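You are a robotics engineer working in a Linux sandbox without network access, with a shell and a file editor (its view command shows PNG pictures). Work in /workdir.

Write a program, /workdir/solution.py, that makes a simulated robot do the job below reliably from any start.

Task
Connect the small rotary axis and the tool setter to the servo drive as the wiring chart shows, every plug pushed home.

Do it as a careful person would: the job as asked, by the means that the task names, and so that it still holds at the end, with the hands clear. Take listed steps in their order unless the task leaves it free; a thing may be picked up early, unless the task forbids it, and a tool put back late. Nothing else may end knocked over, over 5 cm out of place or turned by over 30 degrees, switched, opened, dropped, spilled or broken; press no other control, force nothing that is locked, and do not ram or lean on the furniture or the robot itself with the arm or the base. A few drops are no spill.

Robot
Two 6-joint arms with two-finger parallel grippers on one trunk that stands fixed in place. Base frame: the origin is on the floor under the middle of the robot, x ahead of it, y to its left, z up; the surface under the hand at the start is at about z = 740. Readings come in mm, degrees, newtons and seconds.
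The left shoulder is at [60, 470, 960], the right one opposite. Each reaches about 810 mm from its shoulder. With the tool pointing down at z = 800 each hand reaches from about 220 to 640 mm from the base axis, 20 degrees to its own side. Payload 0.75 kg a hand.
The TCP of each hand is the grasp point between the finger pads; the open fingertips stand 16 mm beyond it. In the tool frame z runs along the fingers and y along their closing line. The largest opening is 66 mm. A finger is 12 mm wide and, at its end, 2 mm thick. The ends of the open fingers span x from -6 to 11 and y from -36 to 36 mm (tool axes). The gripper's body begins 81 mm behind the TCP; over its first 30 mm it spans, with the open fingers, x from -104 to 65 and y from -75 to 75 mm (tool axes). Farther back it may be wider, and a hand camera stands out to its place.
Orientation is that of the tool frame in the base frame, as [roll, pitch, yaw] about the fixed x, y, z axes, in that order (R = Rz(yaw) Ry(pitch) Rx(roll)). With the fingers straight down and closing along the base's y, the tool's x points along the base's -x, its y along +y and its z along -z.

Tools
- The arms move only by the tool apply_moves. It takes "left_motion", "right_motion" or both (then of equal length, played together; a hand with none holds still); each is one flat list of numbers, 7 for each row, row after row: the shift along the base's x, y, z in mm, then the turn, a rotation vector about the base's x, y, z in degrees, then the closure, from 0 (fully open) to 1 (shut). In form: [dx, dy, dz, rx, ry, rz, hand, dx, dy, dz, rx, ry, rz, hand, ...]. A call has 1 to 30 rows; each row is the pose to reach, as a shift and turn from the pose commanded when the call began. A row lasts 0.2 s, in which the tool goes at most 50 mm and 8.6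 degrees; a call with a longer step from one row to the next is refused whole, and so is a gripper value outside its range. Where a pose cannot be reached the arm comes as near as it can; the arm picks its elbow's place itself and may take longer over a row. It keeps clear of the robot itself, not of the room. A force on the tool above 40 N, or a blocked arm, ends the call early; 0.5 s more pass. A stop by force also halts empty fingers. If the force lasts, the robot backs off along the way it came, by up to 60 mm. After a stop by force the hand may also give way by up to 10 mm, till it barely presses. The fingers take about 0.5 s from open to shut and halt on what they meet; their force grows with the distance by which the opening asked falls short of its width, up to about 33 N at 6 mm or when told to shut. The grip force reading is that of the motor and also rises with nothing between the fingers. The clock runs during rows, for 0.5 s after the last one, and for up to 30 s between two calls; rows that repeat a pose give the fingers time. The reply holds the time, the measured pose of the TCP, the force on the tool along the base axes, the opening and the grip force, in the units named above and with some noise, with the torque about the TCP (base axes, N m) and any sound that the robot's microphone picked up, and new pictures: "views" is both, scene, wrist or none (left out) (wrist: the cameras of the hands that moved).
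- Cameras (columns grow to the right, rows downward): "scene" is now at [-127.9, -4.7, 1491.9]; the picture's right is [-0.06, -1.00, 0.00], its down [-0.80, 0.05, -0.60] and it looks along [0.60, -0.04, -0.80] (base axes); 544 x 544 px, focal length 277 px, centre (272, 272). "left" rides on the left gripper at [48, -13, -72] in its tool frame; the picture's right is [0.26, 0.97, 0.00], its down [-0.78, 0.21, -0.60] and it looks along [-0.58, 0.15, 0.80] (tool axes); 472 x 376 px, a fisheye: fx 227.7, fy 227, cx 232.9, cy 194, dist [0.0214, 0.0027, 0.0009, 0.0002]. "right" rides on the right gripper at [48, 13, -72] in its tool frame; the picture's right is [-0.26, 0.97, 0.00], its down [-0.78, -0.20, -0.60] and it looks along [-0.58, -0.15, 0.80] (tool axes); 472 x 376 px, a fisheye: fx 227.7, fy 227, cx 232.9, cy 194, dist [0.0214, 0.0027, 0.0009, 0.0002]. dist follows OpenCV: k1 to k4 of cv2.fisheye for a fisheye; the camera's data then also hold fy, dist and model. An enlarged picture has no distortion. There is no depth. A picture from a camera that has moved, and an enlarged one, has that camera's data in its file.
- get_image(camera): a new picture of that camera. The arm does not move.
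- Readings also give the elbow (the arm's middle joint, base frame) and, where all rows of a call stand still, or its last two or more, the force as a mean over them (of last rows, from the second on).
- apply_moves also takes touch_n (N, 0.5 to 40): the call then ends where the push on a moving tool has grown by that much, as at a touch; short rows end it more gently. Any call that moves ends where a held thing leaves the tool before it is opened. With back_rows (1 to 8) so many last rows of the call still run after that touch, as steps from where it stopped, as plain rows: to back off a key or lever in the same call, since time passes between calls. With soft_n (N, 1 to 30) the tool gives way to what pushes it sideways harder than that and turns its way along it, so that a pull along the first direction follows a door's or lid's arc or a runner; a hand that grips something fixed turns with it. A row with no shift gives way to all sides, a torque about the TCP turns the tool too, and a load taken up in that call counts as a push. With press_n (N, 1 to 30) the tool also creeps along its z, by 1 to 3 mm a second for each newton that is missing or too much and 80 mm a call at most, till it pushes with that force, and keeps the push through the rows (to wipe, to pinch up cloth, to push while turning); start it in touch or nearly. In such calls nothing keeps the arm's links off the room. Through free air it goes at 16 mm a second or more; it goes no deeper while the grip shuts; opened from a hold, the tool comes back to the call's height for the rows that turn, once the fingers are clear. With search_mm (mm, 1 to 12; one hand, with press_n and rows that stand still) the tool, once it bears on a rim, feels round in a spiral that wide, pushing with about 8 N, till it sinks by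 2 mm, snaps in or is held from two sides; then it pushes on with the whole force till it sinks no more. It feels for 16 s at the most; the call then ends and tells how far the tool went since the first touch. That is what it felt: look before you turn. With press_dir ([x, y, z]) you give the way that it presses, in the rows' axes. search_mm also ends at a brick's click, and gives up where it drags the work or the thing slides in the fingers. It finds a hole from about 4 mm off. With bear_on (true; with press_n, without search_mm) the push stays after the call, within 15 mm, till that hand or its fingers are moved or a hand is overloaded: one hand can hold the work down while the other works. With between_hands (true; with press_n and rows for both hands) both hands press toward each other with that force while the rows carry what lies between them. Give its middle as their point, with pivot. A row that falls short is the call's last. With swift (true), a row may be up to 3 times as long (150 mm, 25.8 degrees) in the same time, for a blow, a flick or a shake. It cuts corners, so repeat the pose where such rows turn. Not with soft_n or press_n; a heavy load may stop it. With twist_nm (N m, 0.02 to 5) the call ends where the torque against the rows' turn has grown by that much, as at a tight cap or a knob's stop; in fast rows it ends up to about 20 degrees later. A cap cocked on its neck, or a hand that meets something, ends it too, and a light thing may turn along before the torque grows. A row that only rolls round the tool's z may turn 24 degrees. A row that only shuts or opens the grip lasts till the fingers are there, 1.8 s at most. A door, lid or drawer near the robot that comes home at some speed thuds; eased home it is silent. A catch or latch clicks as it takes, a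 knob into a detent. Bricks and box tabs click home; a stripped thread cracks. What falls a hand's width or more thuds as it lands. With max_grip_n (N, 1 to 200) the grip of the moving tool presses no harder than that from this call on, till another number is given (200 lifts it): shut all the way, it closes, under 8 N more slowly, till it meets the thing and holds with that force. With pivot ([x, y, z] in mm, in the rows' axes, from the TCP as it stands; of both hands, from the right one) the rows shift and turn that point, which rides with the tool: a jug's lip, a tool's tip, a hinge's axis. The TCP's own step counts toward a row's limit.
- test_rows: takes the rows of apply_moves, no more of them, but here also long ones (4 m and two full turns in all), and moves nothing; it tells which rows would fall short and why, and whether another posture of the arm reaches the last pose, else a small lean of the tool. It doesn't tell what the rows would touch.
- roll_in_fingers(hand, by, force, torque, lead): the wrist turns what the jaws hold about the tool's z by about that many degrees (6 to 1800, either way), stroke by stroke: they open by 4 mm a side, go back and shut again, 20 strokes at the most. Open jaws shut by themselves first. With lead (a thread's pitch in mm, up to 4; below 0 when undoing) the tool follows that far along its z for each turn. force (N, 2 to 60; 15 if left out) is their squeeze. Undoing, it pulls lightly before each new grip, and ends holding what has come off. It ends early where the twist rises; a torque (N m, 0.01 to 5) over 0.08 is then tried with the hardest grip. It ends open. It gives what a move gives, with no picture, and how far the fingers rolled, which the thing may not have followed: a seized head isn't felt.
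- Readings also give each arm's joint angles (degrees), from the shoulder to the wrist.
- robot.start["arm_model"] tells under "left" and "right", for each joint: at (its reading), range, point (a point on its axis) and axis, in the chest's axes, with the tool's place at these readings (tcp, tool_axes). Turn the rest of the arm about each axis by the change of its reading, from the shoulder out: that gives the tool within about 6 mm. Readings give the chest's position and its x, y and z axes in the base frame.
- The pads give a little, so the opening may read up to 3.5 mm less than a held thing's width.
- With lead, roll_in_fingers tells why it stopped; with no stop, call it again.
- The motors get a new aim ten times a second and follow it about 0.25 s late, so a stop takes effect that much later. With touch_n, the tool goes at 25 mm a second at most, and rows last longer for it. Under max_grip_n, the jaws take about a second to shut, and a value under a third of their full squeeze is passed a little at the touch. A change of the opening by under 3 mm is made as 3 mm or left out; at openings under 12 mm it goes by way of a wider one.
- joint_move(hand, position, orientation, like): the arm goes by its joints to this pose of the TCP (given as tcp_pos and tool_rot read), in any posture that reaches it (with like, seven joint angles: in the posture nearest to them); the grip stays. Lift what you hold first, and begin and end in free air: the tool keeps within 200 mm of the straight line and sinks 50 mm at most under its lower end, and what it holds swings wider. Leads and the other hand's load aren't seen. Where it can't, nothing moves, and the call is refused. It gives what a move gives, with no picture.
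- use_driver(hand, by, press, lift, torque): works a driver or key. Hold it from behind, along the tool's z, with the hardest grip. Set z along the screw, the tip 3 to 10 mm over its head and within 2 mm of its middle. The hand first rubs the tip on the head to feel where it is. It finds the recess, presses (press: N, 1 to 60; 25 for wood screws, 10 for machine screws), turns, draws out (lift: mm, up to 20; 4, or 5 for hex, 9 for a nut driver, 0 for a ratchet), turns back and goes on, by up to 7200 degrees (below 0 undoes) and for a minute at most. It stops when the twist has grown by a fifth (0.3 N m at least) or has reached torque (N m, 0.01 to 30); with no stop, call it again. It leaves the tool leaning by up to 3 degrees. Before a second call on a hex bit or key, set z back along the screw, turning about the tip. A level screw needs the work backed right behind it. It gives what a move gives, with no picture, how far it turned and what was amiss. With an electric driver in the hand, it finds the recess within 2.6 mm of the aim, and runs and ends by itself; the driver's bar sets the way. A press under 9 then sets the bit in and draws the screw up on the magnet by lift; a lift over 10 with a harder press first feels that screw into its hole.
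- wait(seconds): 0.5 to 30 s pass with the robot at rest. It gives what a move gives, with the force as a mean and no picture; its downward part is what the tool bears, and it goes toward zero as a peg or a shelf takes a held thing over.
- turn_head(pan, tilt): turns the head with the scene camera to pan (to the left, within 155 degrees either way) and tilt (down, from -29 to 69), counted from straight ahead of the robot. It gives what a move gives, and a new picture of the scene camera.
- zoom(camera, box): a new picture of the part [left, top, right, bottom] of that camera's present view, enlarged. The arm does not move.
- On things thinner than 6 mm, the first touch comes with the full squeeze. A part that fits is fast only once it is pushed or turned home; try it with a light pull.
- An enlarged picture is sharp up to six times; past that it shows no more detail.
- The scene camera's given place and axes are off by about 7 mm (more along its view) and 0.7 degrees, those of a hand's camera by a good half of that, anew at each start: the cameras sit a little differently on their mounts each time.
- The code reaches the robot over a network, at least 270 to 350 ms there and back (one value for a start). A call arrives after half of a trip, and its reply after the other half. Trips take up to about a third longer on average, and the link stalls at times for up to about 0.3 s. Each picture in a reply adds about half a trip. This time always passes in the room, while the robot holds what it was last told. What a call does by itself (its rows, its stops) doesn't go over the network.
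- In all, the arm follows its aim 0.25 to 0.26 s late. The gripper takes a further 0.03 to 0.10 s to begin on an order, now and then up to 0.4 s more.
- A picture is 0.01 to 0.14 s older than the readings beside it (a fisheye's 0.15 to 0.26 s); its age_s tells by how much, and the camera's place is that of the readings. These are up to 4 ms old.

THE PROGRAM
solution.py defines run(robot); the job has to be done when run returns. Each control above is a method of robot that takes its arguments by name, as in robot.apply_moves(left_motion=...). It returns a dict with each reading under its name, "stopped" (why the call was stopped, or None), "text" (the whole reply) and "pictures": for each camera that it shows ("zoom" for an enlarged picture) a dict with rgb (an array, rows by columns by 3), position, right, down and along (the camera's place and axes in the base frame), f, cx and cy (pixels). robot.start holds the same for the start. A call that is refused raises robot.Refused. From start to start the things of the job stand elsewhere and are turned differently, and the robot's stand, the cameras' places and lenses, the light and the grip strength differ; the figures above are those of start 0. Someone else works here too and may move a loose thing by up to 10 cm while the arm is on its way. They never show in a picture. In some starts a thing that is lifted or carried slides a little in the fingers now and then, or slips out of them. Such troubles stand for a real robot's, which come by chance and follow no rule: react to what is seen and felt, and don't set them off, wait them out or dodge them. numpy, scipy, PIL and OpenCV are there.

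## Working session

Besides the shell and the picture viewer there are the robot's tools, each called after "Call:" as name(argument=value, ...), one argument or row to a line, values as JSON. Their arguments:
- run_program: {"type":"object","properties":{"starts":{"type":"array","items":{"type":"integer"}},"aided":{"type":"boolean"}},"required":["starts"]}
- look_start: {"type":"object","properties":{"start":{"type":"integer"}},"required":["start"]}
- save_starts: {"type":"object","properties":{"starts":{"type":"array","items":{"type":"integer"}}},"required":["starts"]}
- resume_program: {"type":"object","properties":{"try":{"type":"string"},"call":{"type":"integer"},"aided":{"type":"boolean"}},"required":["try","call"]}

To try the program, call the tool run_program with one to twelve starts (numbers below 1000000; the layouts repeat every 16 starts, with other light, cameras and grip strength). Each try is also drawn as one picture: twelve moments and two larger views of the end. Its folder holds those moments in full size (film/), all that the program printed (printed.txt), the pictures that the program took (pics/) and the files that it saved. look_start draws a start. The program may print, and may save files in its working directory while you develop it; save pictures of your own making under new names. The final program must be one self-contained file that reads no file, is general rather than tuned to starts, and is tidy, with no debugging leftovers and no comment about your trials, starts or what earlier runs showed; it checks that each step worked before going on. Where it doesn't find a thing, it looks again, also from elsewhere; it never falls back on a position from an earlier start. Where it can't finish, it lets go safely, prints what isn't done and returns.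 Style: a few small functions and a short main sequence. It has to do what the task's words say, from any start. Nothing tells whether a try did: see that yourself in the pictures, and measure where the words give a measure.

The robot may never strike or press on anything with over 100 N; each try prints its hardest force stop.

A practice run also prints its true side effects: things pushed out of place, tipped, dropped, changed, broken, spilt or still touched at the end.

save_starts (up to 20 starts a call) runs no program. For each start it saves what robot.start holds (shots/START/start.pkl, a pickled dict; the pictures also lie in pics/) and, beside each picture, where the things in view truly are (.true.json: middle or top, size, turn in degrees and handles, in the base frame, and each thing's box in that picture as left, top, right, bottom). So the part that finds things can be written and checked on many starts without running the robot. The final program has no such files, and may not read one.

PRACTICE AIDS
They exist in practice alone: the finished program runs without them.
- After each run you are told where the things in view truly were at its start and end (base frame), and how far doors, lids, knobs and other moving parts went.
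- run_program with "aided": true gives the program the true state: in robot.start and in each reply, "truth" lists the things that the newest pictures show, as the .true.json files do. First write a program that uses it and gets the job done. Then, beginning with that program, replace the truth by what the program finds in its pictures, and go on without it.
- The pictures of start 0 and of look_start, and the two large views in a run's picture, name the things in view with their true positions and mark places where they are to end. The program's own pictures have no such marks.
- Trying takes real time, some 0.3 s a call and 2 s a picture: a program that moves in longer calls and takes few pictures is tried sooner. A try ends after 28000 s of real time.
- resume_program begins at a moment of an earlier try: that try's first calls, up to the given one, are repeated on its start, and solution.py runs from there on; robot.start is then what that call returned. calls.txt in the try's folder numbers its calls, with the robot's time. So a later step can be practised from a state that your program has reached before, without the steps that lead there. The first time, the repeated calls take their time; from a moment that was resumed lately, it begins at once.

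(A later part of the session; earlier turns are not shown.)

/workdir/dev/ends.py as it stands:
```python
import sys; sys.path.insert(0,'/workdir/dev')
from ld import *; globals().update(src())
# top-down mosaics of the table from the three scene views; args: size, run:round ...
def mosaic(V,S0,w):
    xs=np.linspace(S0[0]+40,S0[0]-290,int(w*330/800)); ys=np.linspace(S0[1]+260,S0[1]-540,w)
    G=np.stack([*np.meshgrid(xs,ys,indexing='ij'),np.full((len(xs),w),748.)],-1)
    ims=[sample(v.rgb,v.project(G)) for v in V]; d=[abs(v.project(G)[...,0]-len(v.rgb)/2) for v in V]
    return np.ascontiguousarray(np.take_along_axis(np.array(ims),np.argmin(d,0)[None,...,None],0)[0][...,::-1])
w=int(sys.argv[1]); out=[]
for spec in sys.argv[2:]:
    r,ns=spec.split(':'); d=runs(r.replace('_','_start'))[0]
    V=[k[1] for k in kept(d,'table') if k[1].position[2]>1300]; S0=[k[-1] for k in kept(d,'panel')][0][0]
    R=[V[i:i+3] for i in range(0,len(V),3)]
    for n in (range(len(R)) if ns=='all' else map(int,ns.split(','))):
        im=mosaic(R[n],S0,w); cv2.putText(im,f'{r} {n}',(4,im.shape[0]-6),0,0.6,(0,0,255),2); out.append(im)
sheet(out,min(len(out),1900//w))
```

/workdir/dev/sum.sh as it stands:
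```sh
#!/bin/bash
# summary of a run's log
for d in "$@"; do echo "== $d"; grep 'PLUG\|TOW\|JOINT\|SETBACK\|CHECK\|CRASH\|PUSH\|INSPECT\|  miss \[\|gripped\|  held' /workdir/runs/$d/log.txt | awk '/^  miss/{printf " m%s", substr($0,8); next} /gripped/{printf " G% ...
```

```bash
cd /workdir; dev/sum.sh 027_start47 027_start39 027_start45 027_start32 | grep -v 'PUSH.*True st0 home=True' | cut -c1-200; python3 dev/ends.py 470 027_47:all 027_39:all 027_45:all 027_32:all
```

```text
== 027_start47

TOW yellow [541.6 72. 748.3] left at [543.3 136.9 742. ] -73.01 tilt 15 roll 30 by [-100 32 0] 0.00
SETBACK the left hand did not get a grip
TOW yellow [540.7 70.5 748.3] left at [541.8 135.8 742. ] -78.15 tilt 0 roll 30 by [-100 32 0] 0.00
PLUG yellow [489. 118.1 748.3] left along -13 tilt 25 roll 0 m[ 2.5 -1.3 -5.2] m[ 2.8 -2.1 -5.1] m[ 3.8 -0.8 -4.6]
SETBACK the fingers did not get round the yellow plug
PLUG yellow [489. 115.7 748.3] left along -13 tilt 25 roll 12 m[ 3.7 -1.2 -5.9] m[ 1. 0. -5.2] m[ 5.1 -0.7 -5.6]
SETBACK the fingers did not get round the yellow plug
PLUG yellow [491.6 119.5 748.3] left along -9 tilt 13 roll 6 m[4.4 1.8 0.1] m[ 4.3 0.6 -0.3] m[ 2.2 -2. 2.5] G[ 4.5 0.2 14.1] h(-9,12,14 r0) h(-10,12,15 r0)
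TOW green [504.7 -55.9 748.3] left at [475.8 61.6 742. ] -74.01 tilt 30 roll 0 by [-75 0 0] 0.00
PLUG green [493.1 -20.4 748.3] right along -9 tilt 25 roll 18 m[-1.1 -2.4 0.5] G[ 5.2 -0.5 12.6]
PLUG green [474.3 434.8 748.3] left along -9 tilt 25 roll -6 m[-0.5 0.2 1. ] G[3.9 0.5 9.9] [- h(-14,24,12 r0) h(-11,24,10 r0) h(-15,24,12 r0)
TOW blue [ 539.9 -252.4 748.3] right at [ 526.3 -203.2 742. ] -66.53 tilt 0 roll 24 by [-100 0 0] 0.00
PLUG blue [ 437.2 -253.5 748.3] right along -9 tilt 25 roll 0 m[-0.7 -0.7 -0.1] G[ 3.1 -1.2 8.1]
PLUG blue [366.9 187.6 748.3] left along -9 tilt 25 roll 6 m[-0.6 -0.1 1. ] G[ 4.7 0.3 11.4] h(-9,25,7 r0) h(-9,25,10 r0) h(-11,25,8 r0)
 PUSH blue left True st14 home=True 11.25
PLUG orange [ 331.4 -183. 748.3] right along -9 tilt 25 roll 0 m[ 0.9 -0.3 -0.2] G[ 3.4 -1.3 8.7]
PLUG orange [340.2 322.2 748.3] left along -9 tilt 25 roll 0 m[-1.1 3. 1.3] G[3.6 0.7 9.1] [- h(-8,23,8 r0) h(-11,25,8 r0) h(-11,24,8 r0)

== 027_start39

PLUG yellow [438.5 -68.9 748.3] left along -9 tilt 30 roll 12 m[ 3. -4. -0.7] G[ 5.4 -0.3 12.1] h(-8,30,12 r0) h(-8,31,12 r0)
TOW green [475.8 132. 748.3] right at [473.4 11.6 742. ] 101.68 tilt 15 roll -24 by [-150 -128 0] -50.00
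SETBACK the right hand did not get a grip
TOW green [476.8 127.6 748.3] right at [463.1 35.8 742. ] 91.21 tilt 15 roll -30 by [-125 -128 0] -25.00
SETBACK the right hand did not get a grip
TOW green [478.3 129.7 748.3] right at [478.8 -18.1 742. ] 101.48 tilt 15 roll -24 by [-150 -160 0] -25.00
TOW green [478.9 127.3 748.3] right at [473.8 -20.6 742. ] 94.02 tilt 15 roll -24 by [-150 -128 0] -25.00
SETBACK the right hand did not get a grip
TOW green [479.2 127.1 748.3] left at [474. 33.9 742. ] -90.00 tilt 15 roll 24 by [-125 -128 0] -25.00
TOW green [477.6 130.5 748.3] left at [469.5 10.5 742. ] -82.84 tilt 30 roll 24 by [-125 -128 0] 0.00
SETBACK the left hand did not get a grip
PLUG green [ 434.3 -370.1 748.3] right along -9 tilt 25 roll 12 m[-0.9 -2.3 -1.1] G[ 4.2 -1. 10.4]
PLUG green [477.6 130.5 748.3] left along -9 tilt 13 roll -18 m[0.4 3.4 0.6]
SETBACK the green plug is not where it was
TOW green [477.8 131.6 748.3] right at [474.2 -43.6 742. ] 75.74 tilt 15 roll -18 by [-125 -160 0] 0.00
PLUG orange [ 263.7 -369.6 748.3] right along -9 tilt 25 roll 0 m[ 1.6 -3.9 -1.2] G[ 3. -1.1 7.9]
PLUG orange [243.1 131.6 748.3] left along -9 tilt 25 roll 18 m[1.7 2.8 3. ] G[ 6.6 0.7 15.9] h(-6,25,7 r0) h(-10,23,16 r-35) h(-8,25,7 r0)
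 PUSH orange left True st8 home=True 11.75
PLUG blue [ 387.4 -343. 748.3] right along -9 tilt 25 roll 0 m[ 1.7 -3.9 -1.8] G[ 2.9 -1. 7.7]
PLUG blue [320.4 140.2 748.3] left along -9 tilt 25 roll 0 m[1.8 2.3 0.7] G[ 4. 0.6 10. ] h(-5,24,7 r0) h(-6,24,10 r-15) h(-7,24,8 r0)
 PUSH blue left True st7 home=True 12.25
PLUG green [ 437.8 -399.9 748.3] right along -9 tilt 25 roll 6 m[ 1.7 -2.4 -2. ] G[ 3.6 -1.1 9.1]
PLUG green [363.9 33. 748.3] left along -9 tilt 13 roll -6 m[0.5 1.8 1. ] G[ 4. 0.8 11.1] h(-6,26,8 r0) h(-9,14,11 r-10) h(-8,26,9 r0)
 PUSH green left True st10 home=True 11.25

== 027_start45

PLUG yellow [401.1 61.7 748.3] left along -9 tilt 13 roll 18 m[-0.2 -2.2 -1.6] G[ 4.3 0.3 12.7] h(-8,3,14 r0) h(-8,3,14 r0)
 PUSH yellow left False st25
SETBACK the yellow plug has moved too far in the fingers
PLUG yellow [327.7 182.8 748.3] left along -5 tilt 25 roll 0 m[ 2.2 -0.3 -3.7] m[ 0.7 0.4 -3.3] G[2.1 0.4 6. ] [- h(-3,24,6 r0) h(-3,24,6 r0)
 PUSH yellow left True st20 home=True 11.25
PLUG orange [ 376.1 -146.9 748.3] right along -9 tilt 25 roll 12 m[ 0.1 -0.6 0.6] G[ 4.7 -1.4 11.4]
PLUG orange [343.2 329. 748.3] left along -9 tilt 25 roll 0 m[ 0.3 2.3 -0.4] G[3.5 0.9 8.9] [- h(-11,25,11 r0) h(-8,24,8 r-10) h(-12,25,11 r0)
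 PUSH orange right True st6 home=True 11.75 h(-7,24,8 r-10)
PLUG blue [ 337.4 -235. 748.3] right along -9 tilt 25 roll 0 m[ 0.6 -0.5 -0.2] G[ 3.3 -1.2 8.5]
PLUG blue [324.6 242.9 748.3] left along -9 tilt 25 roll 0 m[ 0.8 0.6 -0.3] G[3.4 0.8 8.7] [- h(-8,23,9 r0) h(-9,25,8 r0) h(-8,23,9 r0)
 PUSH blue right True st6 home=True 11.50 h(-7,24,9 r0)
SETBACK a plug was not carried all the way: stopped in row 7 (left hand): the force on the tool passed its limit at 40 N (the readings are from after the stop); the commanded pose is now the measured 
CHECK yellow left home=False None
TOW blue [338.4 164.1 748.3] left at [290.4 151.4 742. ] 37.46 tilt 0 roll 0 by [-50 -32 0] 0.00
PLUG blue [281. 155. 748.3] left along -9 tilt 25 roll 0 m[ 1.7 2.6 -0.6] G[3.4 1. 8.7] [- h(-6,25,8 r0) h(-6,25,8 r0)
 PUSH blue left False st18 home=True 11.50
PLUG yellow [415.8 166.2 748.3] left along -9 tilt 25 roll 0 m[ 1.6 1.3 -0.8] G[3.3 0.8 8.5] [- h(-7,24,8 r0) h(-7,23,8 r0)
PLUG green [ 305.4 -162.8 748.3] right along -9 tilt 25 roll 0 m[ 0.6 -0.7 0.1] G[ 3.4 -1.7 8.8]
PLUG green [305. 327.5 748.3] left along -9 tilt 25 roll 0 m[ 1.6 1. -0.7] G[3.4 1. 8.7] [- h(-9,25,8 r0) h(-7,23,7 r0) h(-10,25,9 r0)

== 027_start32

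PLUG yellow [476.7 -42.2 748.3] left along -13 tilt 19 roll 18 m[ 1.3 -3. -1.2] G[ 4.7 -0.1 12.1] h(-12,20,12 r0) h(-14,20,13 r0)
TOW blue [465.1 135.5 748.3] right at [467.9 42.3 742. ] 91.56 tilt 15 roll -24 by [-150 -128 0] -50.00
PLUG orange [ 481. -247.6 748.3] right along -9 tilt 19 roll 18 m[-1.1 -1.1 -1.6] G[ 4.7 1.6 12.3]
PLUG orange [365.7 233. 748.3] left along -9 tilt 25 roll 0 m[0.5 1.3 0.9] G[ 3.8 -0.3 9.6] h(-11,19,12 r0) h(-8,25,9 r-35) h(-12,19,12 r0)
 PUSH orange left True st14 home=True 11.75
PLUG blue [ 445.9 -355.8 748.3] right along -9 tilt 19 roll 12 m[-0. -2.4 -2. ] G[ 4.2 1.4 10.9]
PLUG blue [374.7 5. 748.3] left along -5 tilt 19 roll -18 m[ 0.4 2.1 -0.9] G[ 4.9 -0.3 12.5] h(-10,19,10 r0) h(-5,21,12 r-20) h(-11,19,10 r0)
 PUSH blue left True st9 home=True 11.75
PLUG green [ 354.2 -338.5 748.3] right along -9 tilt 25 roll 0 m[-1.7 -0.1 -0.1] G[3. 1.4 8. ] [-
PLUG green [327. 157.1 748.3] left along -9 tilt 25 roll 0 m[-0.8 3.4 2. ] G[ 3.7 -0.4 9.2] h(-10,25,7 r0) h(-11,24,9 r-5) h(-11,25,8 r0)
 PUSH green left True st14 home=True 11.50
```

View /workdir/dev/a.png

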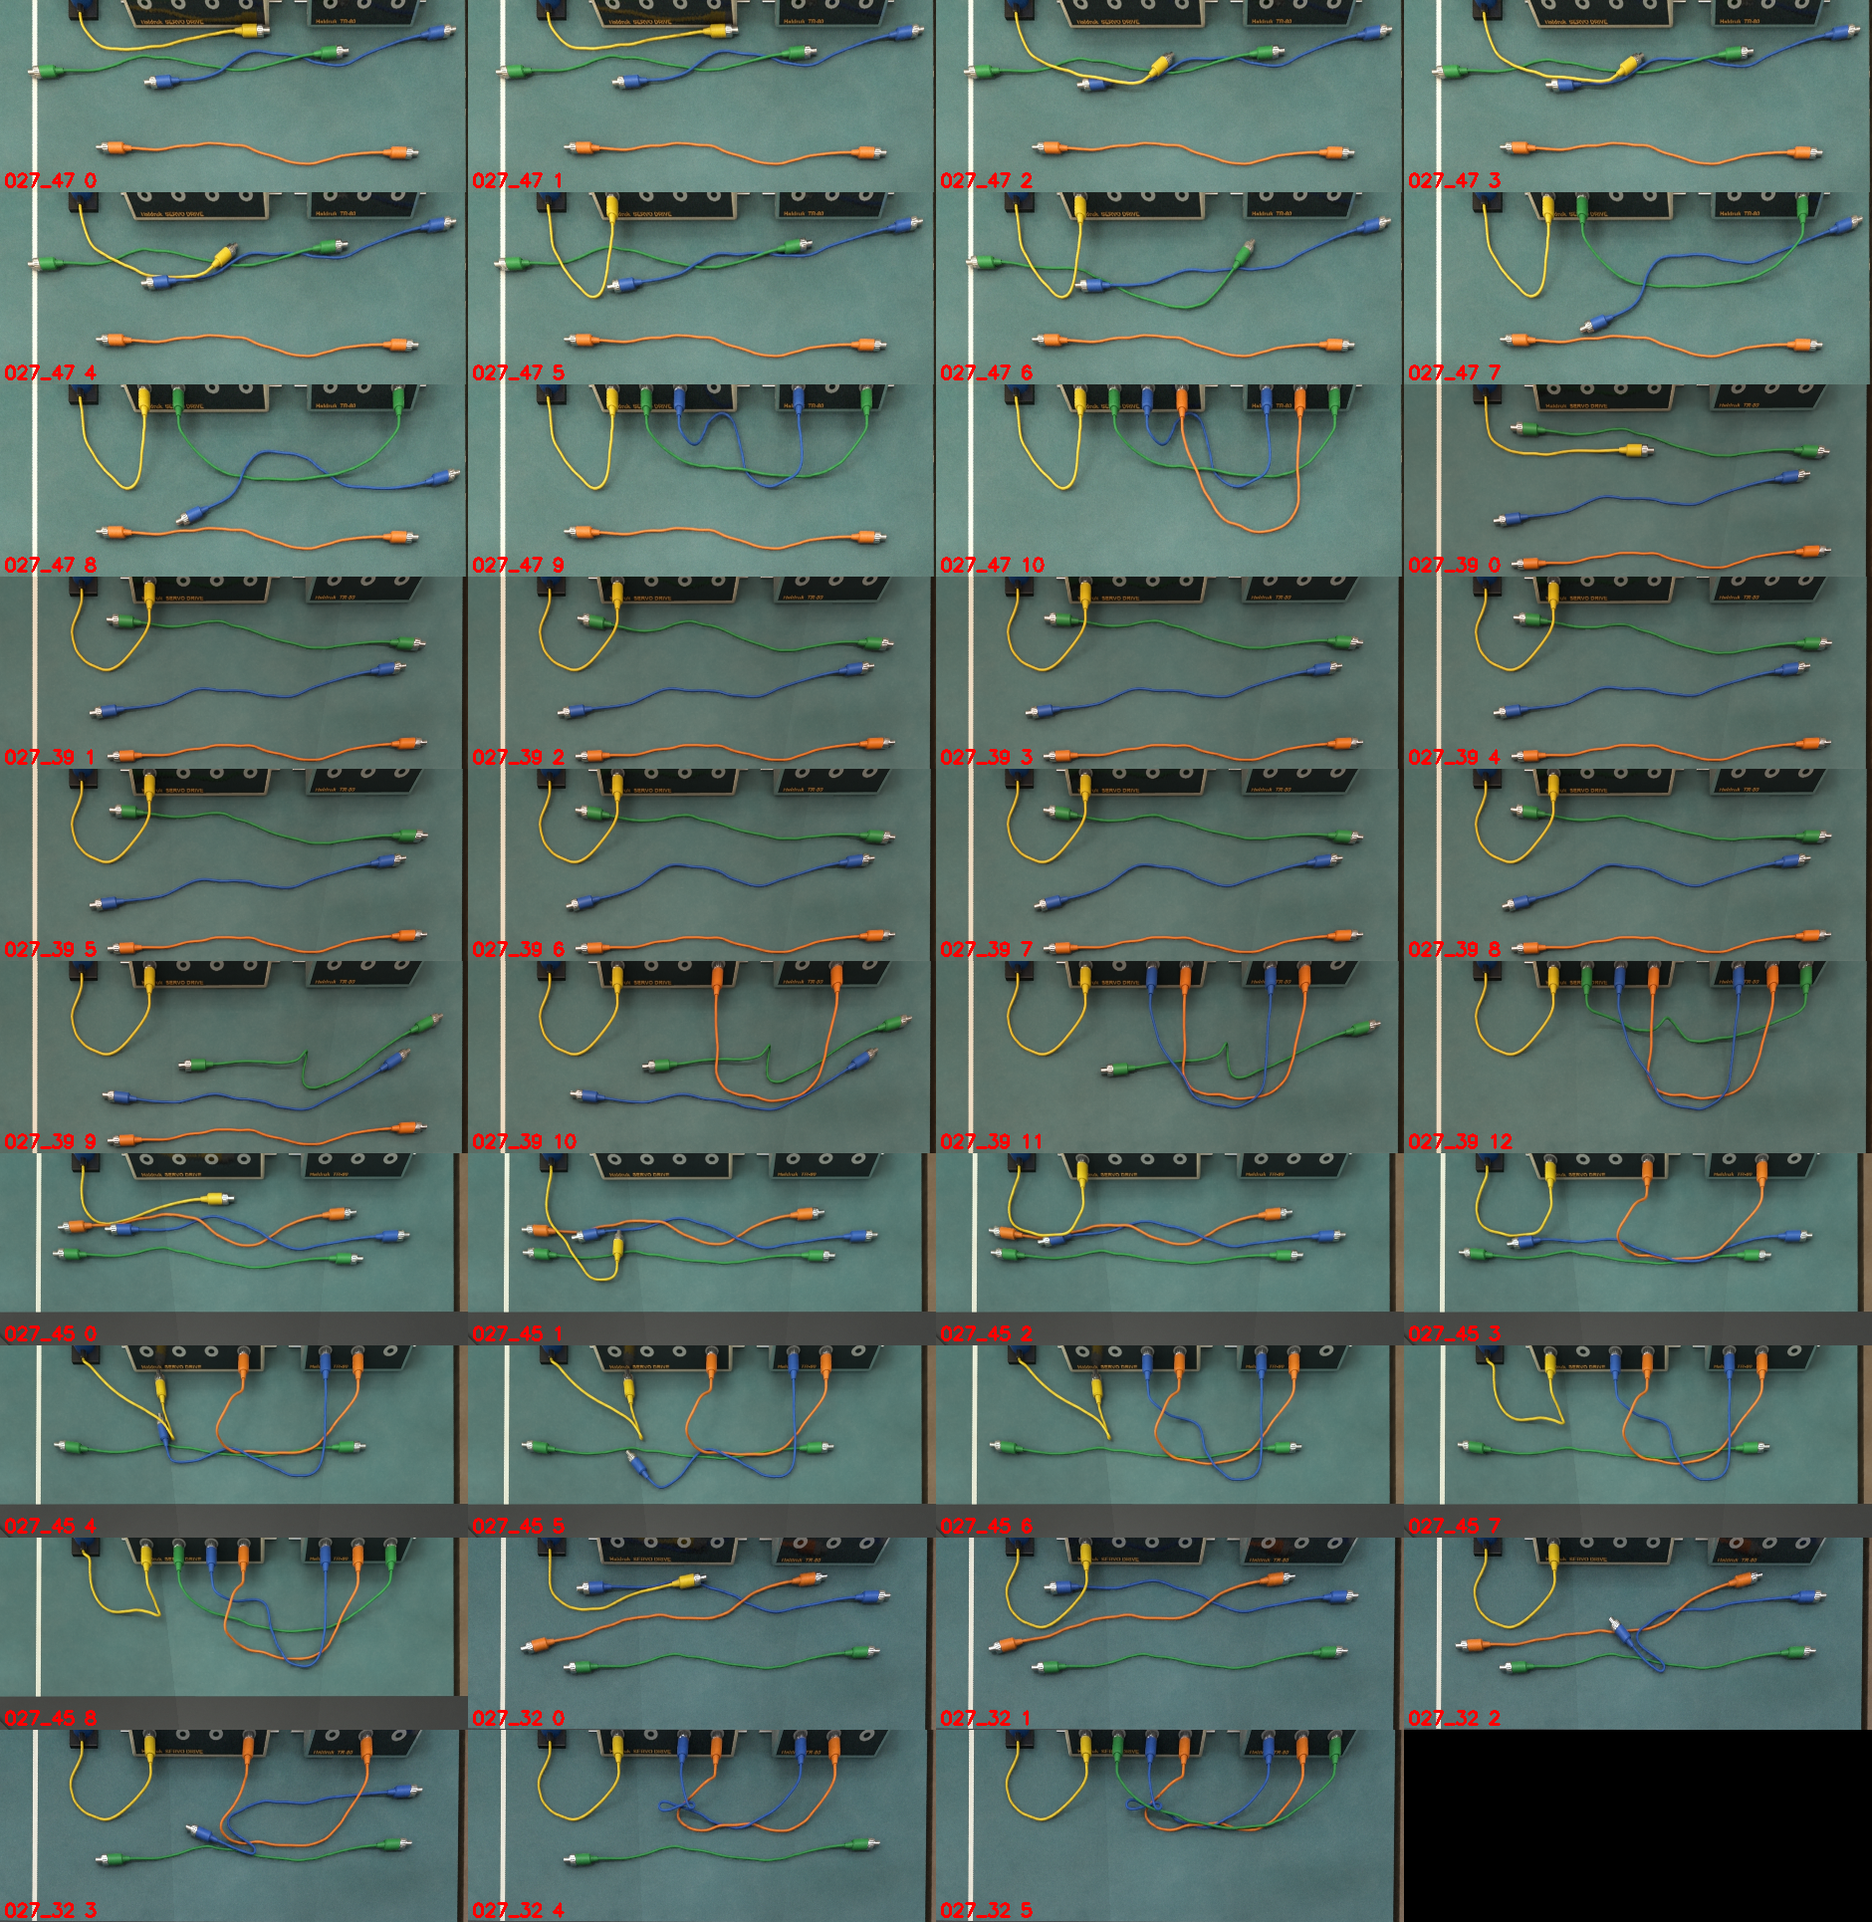

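```bash
cd /workdir; grep -n 'PLUG blue \[324' -A44 runs/027_start45/log.txt | grep -v 'tip-ring\|fit_ring\| r t:' | cut -c1-175 | head -24; grep -n 'SETBACK a plug' -B5 runs/027_start45/log.txt | cut -c1-200; grep -A13 '^TOW' runs/027_start39/log.txt | grep 'TOW\|cable\|changed by\|by .0. 0. 0\|SETB' | cut -c1-150 | head -36
```

```text
465:PLUG blue [324.6 242.9 748.3] left along -9 tilt 25 roll 0
466-    l t: 420.6 by [   5.5 -232.1 -211.8] [ 23.6 -16.3 100.3] p [286.4 237.6 867.4] F [-1.9  2.7 -0.1] gap 29.10 0.10
467-    l t: 422.0 by [ 18.3  -4.1 -60. ] [-1.2 -0.5  0.2] p [302.2 233.4 809.2] F [-1.2  2.8  0.7] gap 29.10 0.00
468-  fit_plug #132 blue [323.1 249.2 745.3] 99.00 -0.31 score 0.87 share 0.74 
469-    l t: 424.0 by [ 10.5   6.4 -24.8] [-0.4 -0.3 -3.3] p [314.7 233.9 785.3] F [-1.4  0.4  0.7] gap 29.10 0.00
470-  fit_plug #133 blue [322.7 249.2 745.2] 98.96 -0.38 score 0.86 share 0.71 
471-    l t: 426.0 by [  9.5   5.9 -10.9] [0.5 0.4 0.1] p [321.3 243.5 772.4] F [-3.4  2.   1.4] gap 29.10 0.00
472-    l t: 426.9 by [ 2.9 -3.7 -6. ] [-0.7 -0.4  0.1] p [324.5 240.8 766. ] F [-2.5  2.8  0.6] gap 29.10 0.00
473-    l t: 429.3 by [ -0.3  -1.  -23.6] [0.1 0.  0.2] p [324.8 239.6 755.8] F [-1.6  0.3  3. ] gap 29.10 0.00 stopped in row 8 (left hand): the force on the tool changed by 
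474-  fit_plug #134 blue [322.8 248.  746.5] 98.93 -0.90 score 0.78 share 0.68 
475-  miss [ 0.8  0.6 -0.3]
476-    l t: 431.4 by [0. 0. 0.] [0. 0. 0.] p [324.7 239.7 756. ] F [-1.7  0.3 -0.1] gap 20.20 0.00
477-    l t: 436.1 by [0. 0. 0.] [0. 0. 0.] p [324.7 239.6 756.3] F [-0.6  0.4 -0.4] gap 15.70 33.20
478-  fit_plug #135 blue [322.4 247.9 746.8] 99.74 -1.24 score 0.56 share 0.61 
479-  gripped [3.4 0.8 8.7] [-90.1   0.7  43.4] 15.70
481-    l t: 438.9 by [-10.1   0.   95. ] [0. 0. 0.] p [315.4 242.8 837.9] F [ 3.  -0.7 -5.1] gap 15.70 32.60
482-  fit_plug #136 blue [ 318.  -238.6  831.1] -88.59 3.86 score 0.88 share 0.76 
483-  held -8.16 23.44 depth 8.69 roll 0 gap 15.40 32.90
484-  fit_plug #137 blue [312.4 252.6 828.9] 99.83 0.64 score 0.73 share 0.63 
485-  held -9.48 25.07 depth 8.50 roll 0 gap 15.70 32.60
487-    l t: 444.7 by [ -2.5 -63.7  -2.8] [ -1.1  -0.2 -99.2] p [326.8 199.2 829.6] F [ 22.3  10.8 -13.1] gap 16.00 32.50
488-  fit_plug #138 blue [ 325.8 -109.8  821.4] -0.42 -3.37 score 0.75 share 0.74 
489-  held -8.94 23.78 depth 9.33 roll 0 gap 15.40 32.80
493-  fit_plug #139 blue [ 371.9 -108.6  789.4] -0.22 0.21 score 0.84 share 0.70 
541-INSPECT blue right True 11.50
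542-    r t: 494.8 by [-121.4 -357.3  218.9] [ 0.3 22.4 -2.1] p [ 283.9 -462.1 1070.4] F [ 0.9 -0.6 -1.6] gap 29.10 0.00
543-  fit_plug #152 blue [337.9 204.1 823. ] 5.15 -1.85 score 0.76 share 0.59 
544-  held -7.88 24.21 depth 8.89 roll 0 gap 15.40 32.80
545-    l t: 498.3 by [  -0.4 -128.2    2.8] [-2.3 -2.  -4.1] p [374.4 149.  815.1] F [ 2.   1.1 -0.4] gap 15.70 33.10 stopped in row 7 (left hand): the force on the tool passed its limit at 40 N (the
546:SETBACK a plug was not carried all the way: stopped in row 7 (left hand): the force on the tool passed its limit at 40 N (the readings are from after the stop); the commanded pose is now the measu
TOW green [475.8 132.  748.3] right at [473.4  11.6 742. ] 101.68 tilt 15 roll -24 by [-150 -128    0] -50.00
  cable #30 [471.5  11.3 742. ] 99.09
  cable #31 [472.   11.3 742. ] 96.23
    r t: 122.4 by [  9.9   1.3 -22.3] [0.2 0.  0.1] p [468.1  10.7 757.3] F [0.9 1.8 1.5] gap 20.00 0.00 stopped in row 9 (right hand): the force on t
    r t: 123.8 by [0. 0. 0.] [0. 0. 0.] p [467.9   9.8 756.8] F [ 0.1 -0.1  0.5] gap 10.70 0.00
    r t: 125.1 by [0. 0. 0.] [0. 0. 0.] p [467.8   9.8 756.8] F [0.  0.1 0.7] gap 0.00 26.10
SETBACK the right hand did not get a grip
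    r t: 126.4 by [0. 0. 0.] [0. 0. 0.] p [471.6  10.4 762.7] F [1.6 0.  4.9] gap 28.40 0.10
TOW green [476.8 127.6 748.3] right at [463.1  35.8 742. ] 91.21 tilt 15 roll -30 by [-125 -128    0] -25.00
  cable #35 [463.2  35.8 742. ] 86.75
  cable #36 [463.2  35.8 742. ] 87.67
    r t: 151.2 by [ 11.8  -0.5 -21.3] [ 0.1 -0.1  0.2] p [455.9  35.7 759.1] F [1.8 4.1 4.9] gap 19.70 0.00 stopped in row 9 (right hand): the force o
    r t: 152.4 by [0. 0. 0.] [0. 0. 0.] p [454.6  36.1 758.6] F [ 0.1  1.3 -0.5] gap 10.70 0.20
    r t: 153.7 by [0. 0. 0.] [0. 0. 0.] p [454.6  36.  758.5] F [ 1.1  2.3 -0.2] gap 0.00 25.60
SETBACK the right hand did not get a grip
    r t: 154.9 by [0. 0. 0.] [0. 0. 0.] p [458.1  35.4 761.4] F [2.2 1.7 2.2] gap 28.40 0.00
TOW green [478.3 129.7 748.3] right at [478.8 -18.1 742. ] 101.48 tilt 15 roll -24 by [-150 -160    0] -25.00
  cable #40 [476.4 -18.6 742. ] 101.99
  cable #41 [476.7 -18.5 742. ] 102.01
    r t: 180.6 by [  9.    1.9 -22.3] [0.1 0.2 0.1] p [475.  -18.4 757. ] F [0.4 0.4 2.8] gap 20.00 0.00 stopped in row 9 (right hand): the force on t
    r t: 181.9 by [0. 0. 0.] [0. 0. 0.] p [474.9 -18.7 756.8] F [ 2.5  1.7 -0.5] gap 11.00 0.00
    r t: 183.1 by [0. 0. 0.] [0. 0. 0.] p [474.4 -18.7 756.2] F [ 1.3  2.1 -0.1] gap 2.30 32.70
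TOW green [478.9 127.3 748.3] right at [473.8 -20.6 742. ] 94.02 tilt 15 roll -24 by [-150 -128    0] -25.00
  cable #45 [474.1 -20.6 742. ] 96.23
  cable #46 [471.9 -20.8 742. ] 95.15
    r t: 221.2 by [ 10.9   1.7 -21. ] [-0.  -0.  -0.2] p [470.1 -19.4 757.2] F [0.  0.1 4.2] gap 20.00 0.30 stopped in row 8 (right hand): the force o
    r t: 222.4 by [0. 0. 0.] [0. 0. 0.] p [469.8 -20.  757. ] F [-1.2 -1.3 -0.5] gap 11.00 0.10
    r t: 223.7 by [0. 0. 0.] [0. 0. 0.] p [469.5 -19.8 757. ] F [-0.3  0.   0.2] gap 0.00 25.60
SETBACK the right hand did not get a grip
    r t: 225.0 by [0. 0. 0.] [0. 0. 0.] p [472.2 -19.7 759. ] F [3.  1.3 2.5] gap 28.70 0.00
TOW green [479.2 127.1 748.3] left at [474.   33.9 742. ] -90.00 tilt 15 roll 24 by [-125 -128    0] -25.00
  cable #50 [473.   33.9 742. ] -90.00
  cable #51 [473.   33.9 742. ] -90.00
    l t: 249.2 by [  9.6   0.6 -21.6] [ 0.1 -0.1  0.1] p [469.6  32.7 759.8] F [-1.4  1.   1.8] gap 20.30 0.00 stopped in row 8 (left hand): the force
    l t: 250.4 by [0. 0. 0.] [0. 0. 0.] p [469.5  32.7 759.9] F [-0.9  0.3  0.1] gap 11.30 0.10
    l t: 251.5 by [0. 0. 0.] [0. 0. 0.] p [469.2  32.6 759.4] F [ 1.1 -1.5 -1.1] gap 2.30 33.20
```

```bash
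cd /workdir; ls; wc -l src/*.py; cat src/p1_base.py
```

```text
dev
pics
runs
shots
solution.py
src
start0
  229 src/p1_base.py
  210 src/p2_fit.py
  218 src/p3_survey.py
  132 src/p4_plan.py
  376 src/p5_act.py
 1165 total
"""Wires the rotary axis and the tool setter to the servo drive as the wiring chart shows.

Lengths are in mm, angles in degrees and forces in N.
"""
from collections import namedtuple
from dataclasses import dataclass, replace
from itertools import product

import cv2
import numpy as np
from scipy.optimize import least_squares, linear_sum_assignment
from scipy.spatial.transform import Rotation
import pickle, traceback  #DBG
np.set_printoptions(precision=1, suppress=True, linewidth=200)  #DBG
LOG, KEPT, ZOOMS = [], [], [0]  #DBG
def log(*a): LOG.append(' '.join(f'{x:.2f}' if isinstance(x, (float, np.floating)) else str(x) for x in a))  #DBG
def keep(name, view, *a): KEPT.append((name, view.number, view.position, *[tuple(x) if isinstance(x, tuple) else x for x in a]))  #DBG

TABLE_Z = 740
# A plug is measured along its axis from where the coloured body meets the metal collar.
BODY_RADIUS, BODY_END, BOOT_START, BOOT_END, COLLAR_END, PIN_END = 8.3, -23.2, -25.1, -36.8, 10.7, 22
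CABLE_RADIUS = 2.5
SEATED = 11.7   # from the body of a plug that is home to the ring of its socket
RING_RADIUS, HOLE_RADIUS, SOCKET_PITCH, SOCKET_Z, BOX_TOP = 11.1, 4.8, 54, TABLE_Z + 46, TABLE_Z + 92
HUES = {'yellow': (38, 75, 0.44), 'green': (95, 150, 0.36), 'blue': (203, 245, 0.33), 'orange': (5, 38, 0.55)}   # from, to, least saturation
TINTS = {'yellow': (.5, .5, -1), 'green': (-.3, 1, -.7), 'blue': (0, -1, 1), 'orange': (1, -.6, -.4)}
AHEAD, LEFT, UP = np.eye(3)
FULL_OPENING, WRIST_TO_TCP, ARM_LINK = 66, 200, 303
BEAM_FRONT, BEAM_TOP = 183, 842   # the robot's own beam, with the room that the arms leave round it
MOST_TRIES, MOST_STEPS = 9, 40
TILT = 25   # how far the fingers lean back from upright, along a plug that they hold
PAD = np.array([3.3, 0, 8.5])   # where the fingers hold a plug, in tool axes
CLOSE_UP, WIDE = [133, 65, 333, 265], [103, 0, 363, 260]   # parts of a hand camera's picture

Part = namedtuple('Part', 'point axis')   # a plug, a socket or a stretch of cable; the axis points the way a plug goes in
Loose = namedtuple('Loose', 'colour plug score')
Table = namedtuple('Table', 'plugs traces loops')


class Setback(Exception):
    """A step did not work."""


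# ---------------------------------------------------------------- geometry

def unit(v):
    return v / np.linalg.norm(v, axis=-1, keepdims=True)


def length(v):
    return np.linalg.norm(v, axis=-1)


def across(v, axis):
    return v - np.multiply.outer(v @ axis, axis)


def level_axis(yaw):
    return np.array([np.cos(np.radians(yaw)), np.sin(np.radians(yaw)), 0])


def yaw_of(axis):
    return np.degrees(np.arctan2(axis[1], axis[0]))


def turn_between(a, b):
    """The smallest rotation that takes direction a to direction b."""
    normal = np.cross(a, b)
    return Rotation.from_rotvec(unit(normal + 1e-12) * np.arctan2(length(normal), a @ b)).as_matrix()


def turn_vector(matrix):
    return Rotation.from_matrix(matrix).as_rotvec(degrees=True)


def attitude(axis, tilt, roll=0):
    """Tool axes for fingers that point down, close across the axis, lean along it by tilt and round it by roll."""
    side = unit(np.cross(UP, axis))
    lean = Rotation.from_euler('XY', [roll, 180 - tilt], degrees=True).as_matrix()
    return np.column_stack([axis, side, np.cross(axis, side)]) @ lean


# ---------------------------------------------------------------- cameras and hands

class View:
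    """A picture with its camera, whose given place is corrected by a shift."""

    def __init__(self, picture, shift=0):
        self.rgb, self.focal = picture['rgb'], picture['f']
        self.position = np.array(picture['position']) + shift
        self.centre = np.array([picture['cx'], picture['cy']])
        self.axes = Rotation.from_matrix([picture['right'], picture['down'], picture['along']]).as_matrix()
        self.number = ZOOMS[0]  #DBG

    def project(self, points):
        local = (points - self.position) @ self.axes.T
        return self.centre + self.focal * local[..., :2] / local[..., 2:]

    def scale(self, point):
        """Pixels to the mm at this point."""
        return self.focal / ((point - self.position) @ self.axes[2])

    def at_scale(self, pixel, scale):
        return self.position + ((pixel - self.centre) @ self.axes[:2] + self.focal * self.axes[2]) / scale

    def at_height(self, pixel, z):
        ray = self.at_scale(pixel, 1) - self.position
        return self.position + ray * (z - self.position[2]) / ray[..., 2:]


class Link:
    """Talks to the robot and keeps its newest readings."""

    def __init__(self, robot):
        self.robot, self.reading, self.clicked = robot, robot.start, False

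    def listen(self, reply):
        self.clicked |= any(sound in reply['text'] for sound in ('snap', 'click'))
        return reply

    def zoom(self, camera, box, shift=0):
        ZOOMS[0] += 1  #DBG
        return View(self.listen(self.robot.zoom(camera=camera, box=box))['pictures']['zoom'], shift)

    def move(self, moves, step=30, **options):
        """Shifts the commanded pose of each hand along a line and turns it by a rotation vector."""
        count = max(max(length(shift) / step, length(turn) / 7) for shift, turn in moves.values())
        for hand, (shift, turn) in moves.items():
            rows = np.linspace(0, [*shift, *turn, 0], int(min(count, 29)) + 2)[1:]
            rows[:, 6] = 1 - hand.opening / FULL_OPENING
            options[hand.name + '_motion'] = rows.ravel().tolist()
        self.reading = self.listen(self.robot.apply_moves(**options))
        text = self.reading['text'].split('\n')  #DBG
        for hand, (shift, turn) in moves.items(): log('   ', hand.name[0], text[0], 'by', np.array(shift, float), np.array(turn, float), 'p', hand.position, 'F', hand.force, 'gap', hand.gap, hand.read('gripper_force'), *[l[:90] for l in text if not l.startswith(('t:', 'left', 'right', 'chest', 'head', 'stops so'))])  #DBG


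class Head:
    def __init__(self, link):
        self.link, self.whole = link, None

    def turn(self, pan):
        self.whole = View(self.link.robot.turn_head(pan=pan, tilt=50)['pictures']['scene'])

    def look(self, point, radius):
        """An enlarged picture of what lies round this point."""
        half = radius * self.whole.scale(point)
        middle = np.clip(self.whole.project(point), half, len(self.whole.rgb) - half)
        return self.link.zoom('scene', [round(v) for v in (*middle - half, *middle + half)])


class Hand:
    """An arm with its gripper and camera. Its offset brings its readings into line with the scene camera."""

    def __init__(self, link, name):
        self.link, self.name, self.side = link, name, 1 if name == 'left' else -1
        self.shoulder = np.add(link.robot.start['chest position'], link.robot.start['arm_model'][name]['point'][1])
        self.opening, self.offset, self.camera_shift = FULL_OPENING, np.zeros(3), np.zeros(3)
        self.held = None   # the plug between the fingers, in tool axes
        self.failed = []   # the poses of grasps that did not work

    position = property(lambda self: self.read('tcp_pos') + self.offset)
    axes = property(lambda self: Rotation.from_euler('xyz', self.read('tool_rot'), degrees=True).as_matrix())
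    force = property(lambda self: np.array(self.read('ft_force')))
    gap = property(lambda self: self.read('finger_gap'))

    def read(self, name):
        return self.link.reading[f'{self.name}_{name}']

    def move(self, shift, turn=(0, 0, 0), **options):
        self.link.move({self: (shift, turn)}, **options)

    def way_to(self, position, axes):
        return position - self.position, turn_vector(axes @ self.axes.T)

    def go(self, position, axes, **options):
        """Moves by as much as the measured pose is off this one."""
        self.move(*self.way_to(position, axes), **options)

    def open_to(self, opening):
        self.opening = opening
        self.move((0, 0, 0))

    def lead_for(self, force):
        """How far the command must lie beyond a level push: the arm gives far more round its first joint than along itself."""
        arm = across(self.position - self.shoulder, UP)
        outward = force @ unit(arm)
        return outward * (0.4 * unit(arm) + 0.3 * UP) + 2 * (length(arm) / 650) ** 2 * (force - outward * unit(arm))

    def relax(self):
        """Takes back the level push that the command still holds."""
        for _ in range(3):
            if length(self.force[:2]) > 8:
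                self.move(0.6 * self.lead_for(across(self.force, UP)))

    def park(self):
        """Goes up and aside, out of the scene camera's way."""
        place, robot = self.shoulder + [220, 0, 100], self.link.robot
        if length(place - self.position) > 60:
            self.go(place, attitude(AHEAD, 0), step=40)
        if length(place - self.position) > 60:
            log('JOINT_MOVE', self.name)  #DBG
            self.link.reading = robot.joint_move(hand=self.name, position=place.tolist(), orientation=[180, 0, 180],
                                                 like=robot.start[self.name + '_joint angles'])

    def look(self, box):
        return self.link.zoom(self.name, box, self.offset + self.axes @ self.camera_shift)

    def relative(self, part):
        return Part((part.point - self.position) @ self.axes, part.axis @ self.axes)

    def absolute(self, part):
        return Part(self.position + self.axes @ part.point, self.axes @ part.axis)


@dataclass(eq=False)
class Socket:
    point: np.ndarray
    axis: np.ndarray
    hand: Hand
    colour: str
    filled: bool = False   # a plug may stand in it
    home: bool = False
    tries: int = 0

    @property
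    def seat(self):
        return Part(self.point - SEATED * self.axis, self.axis)
```

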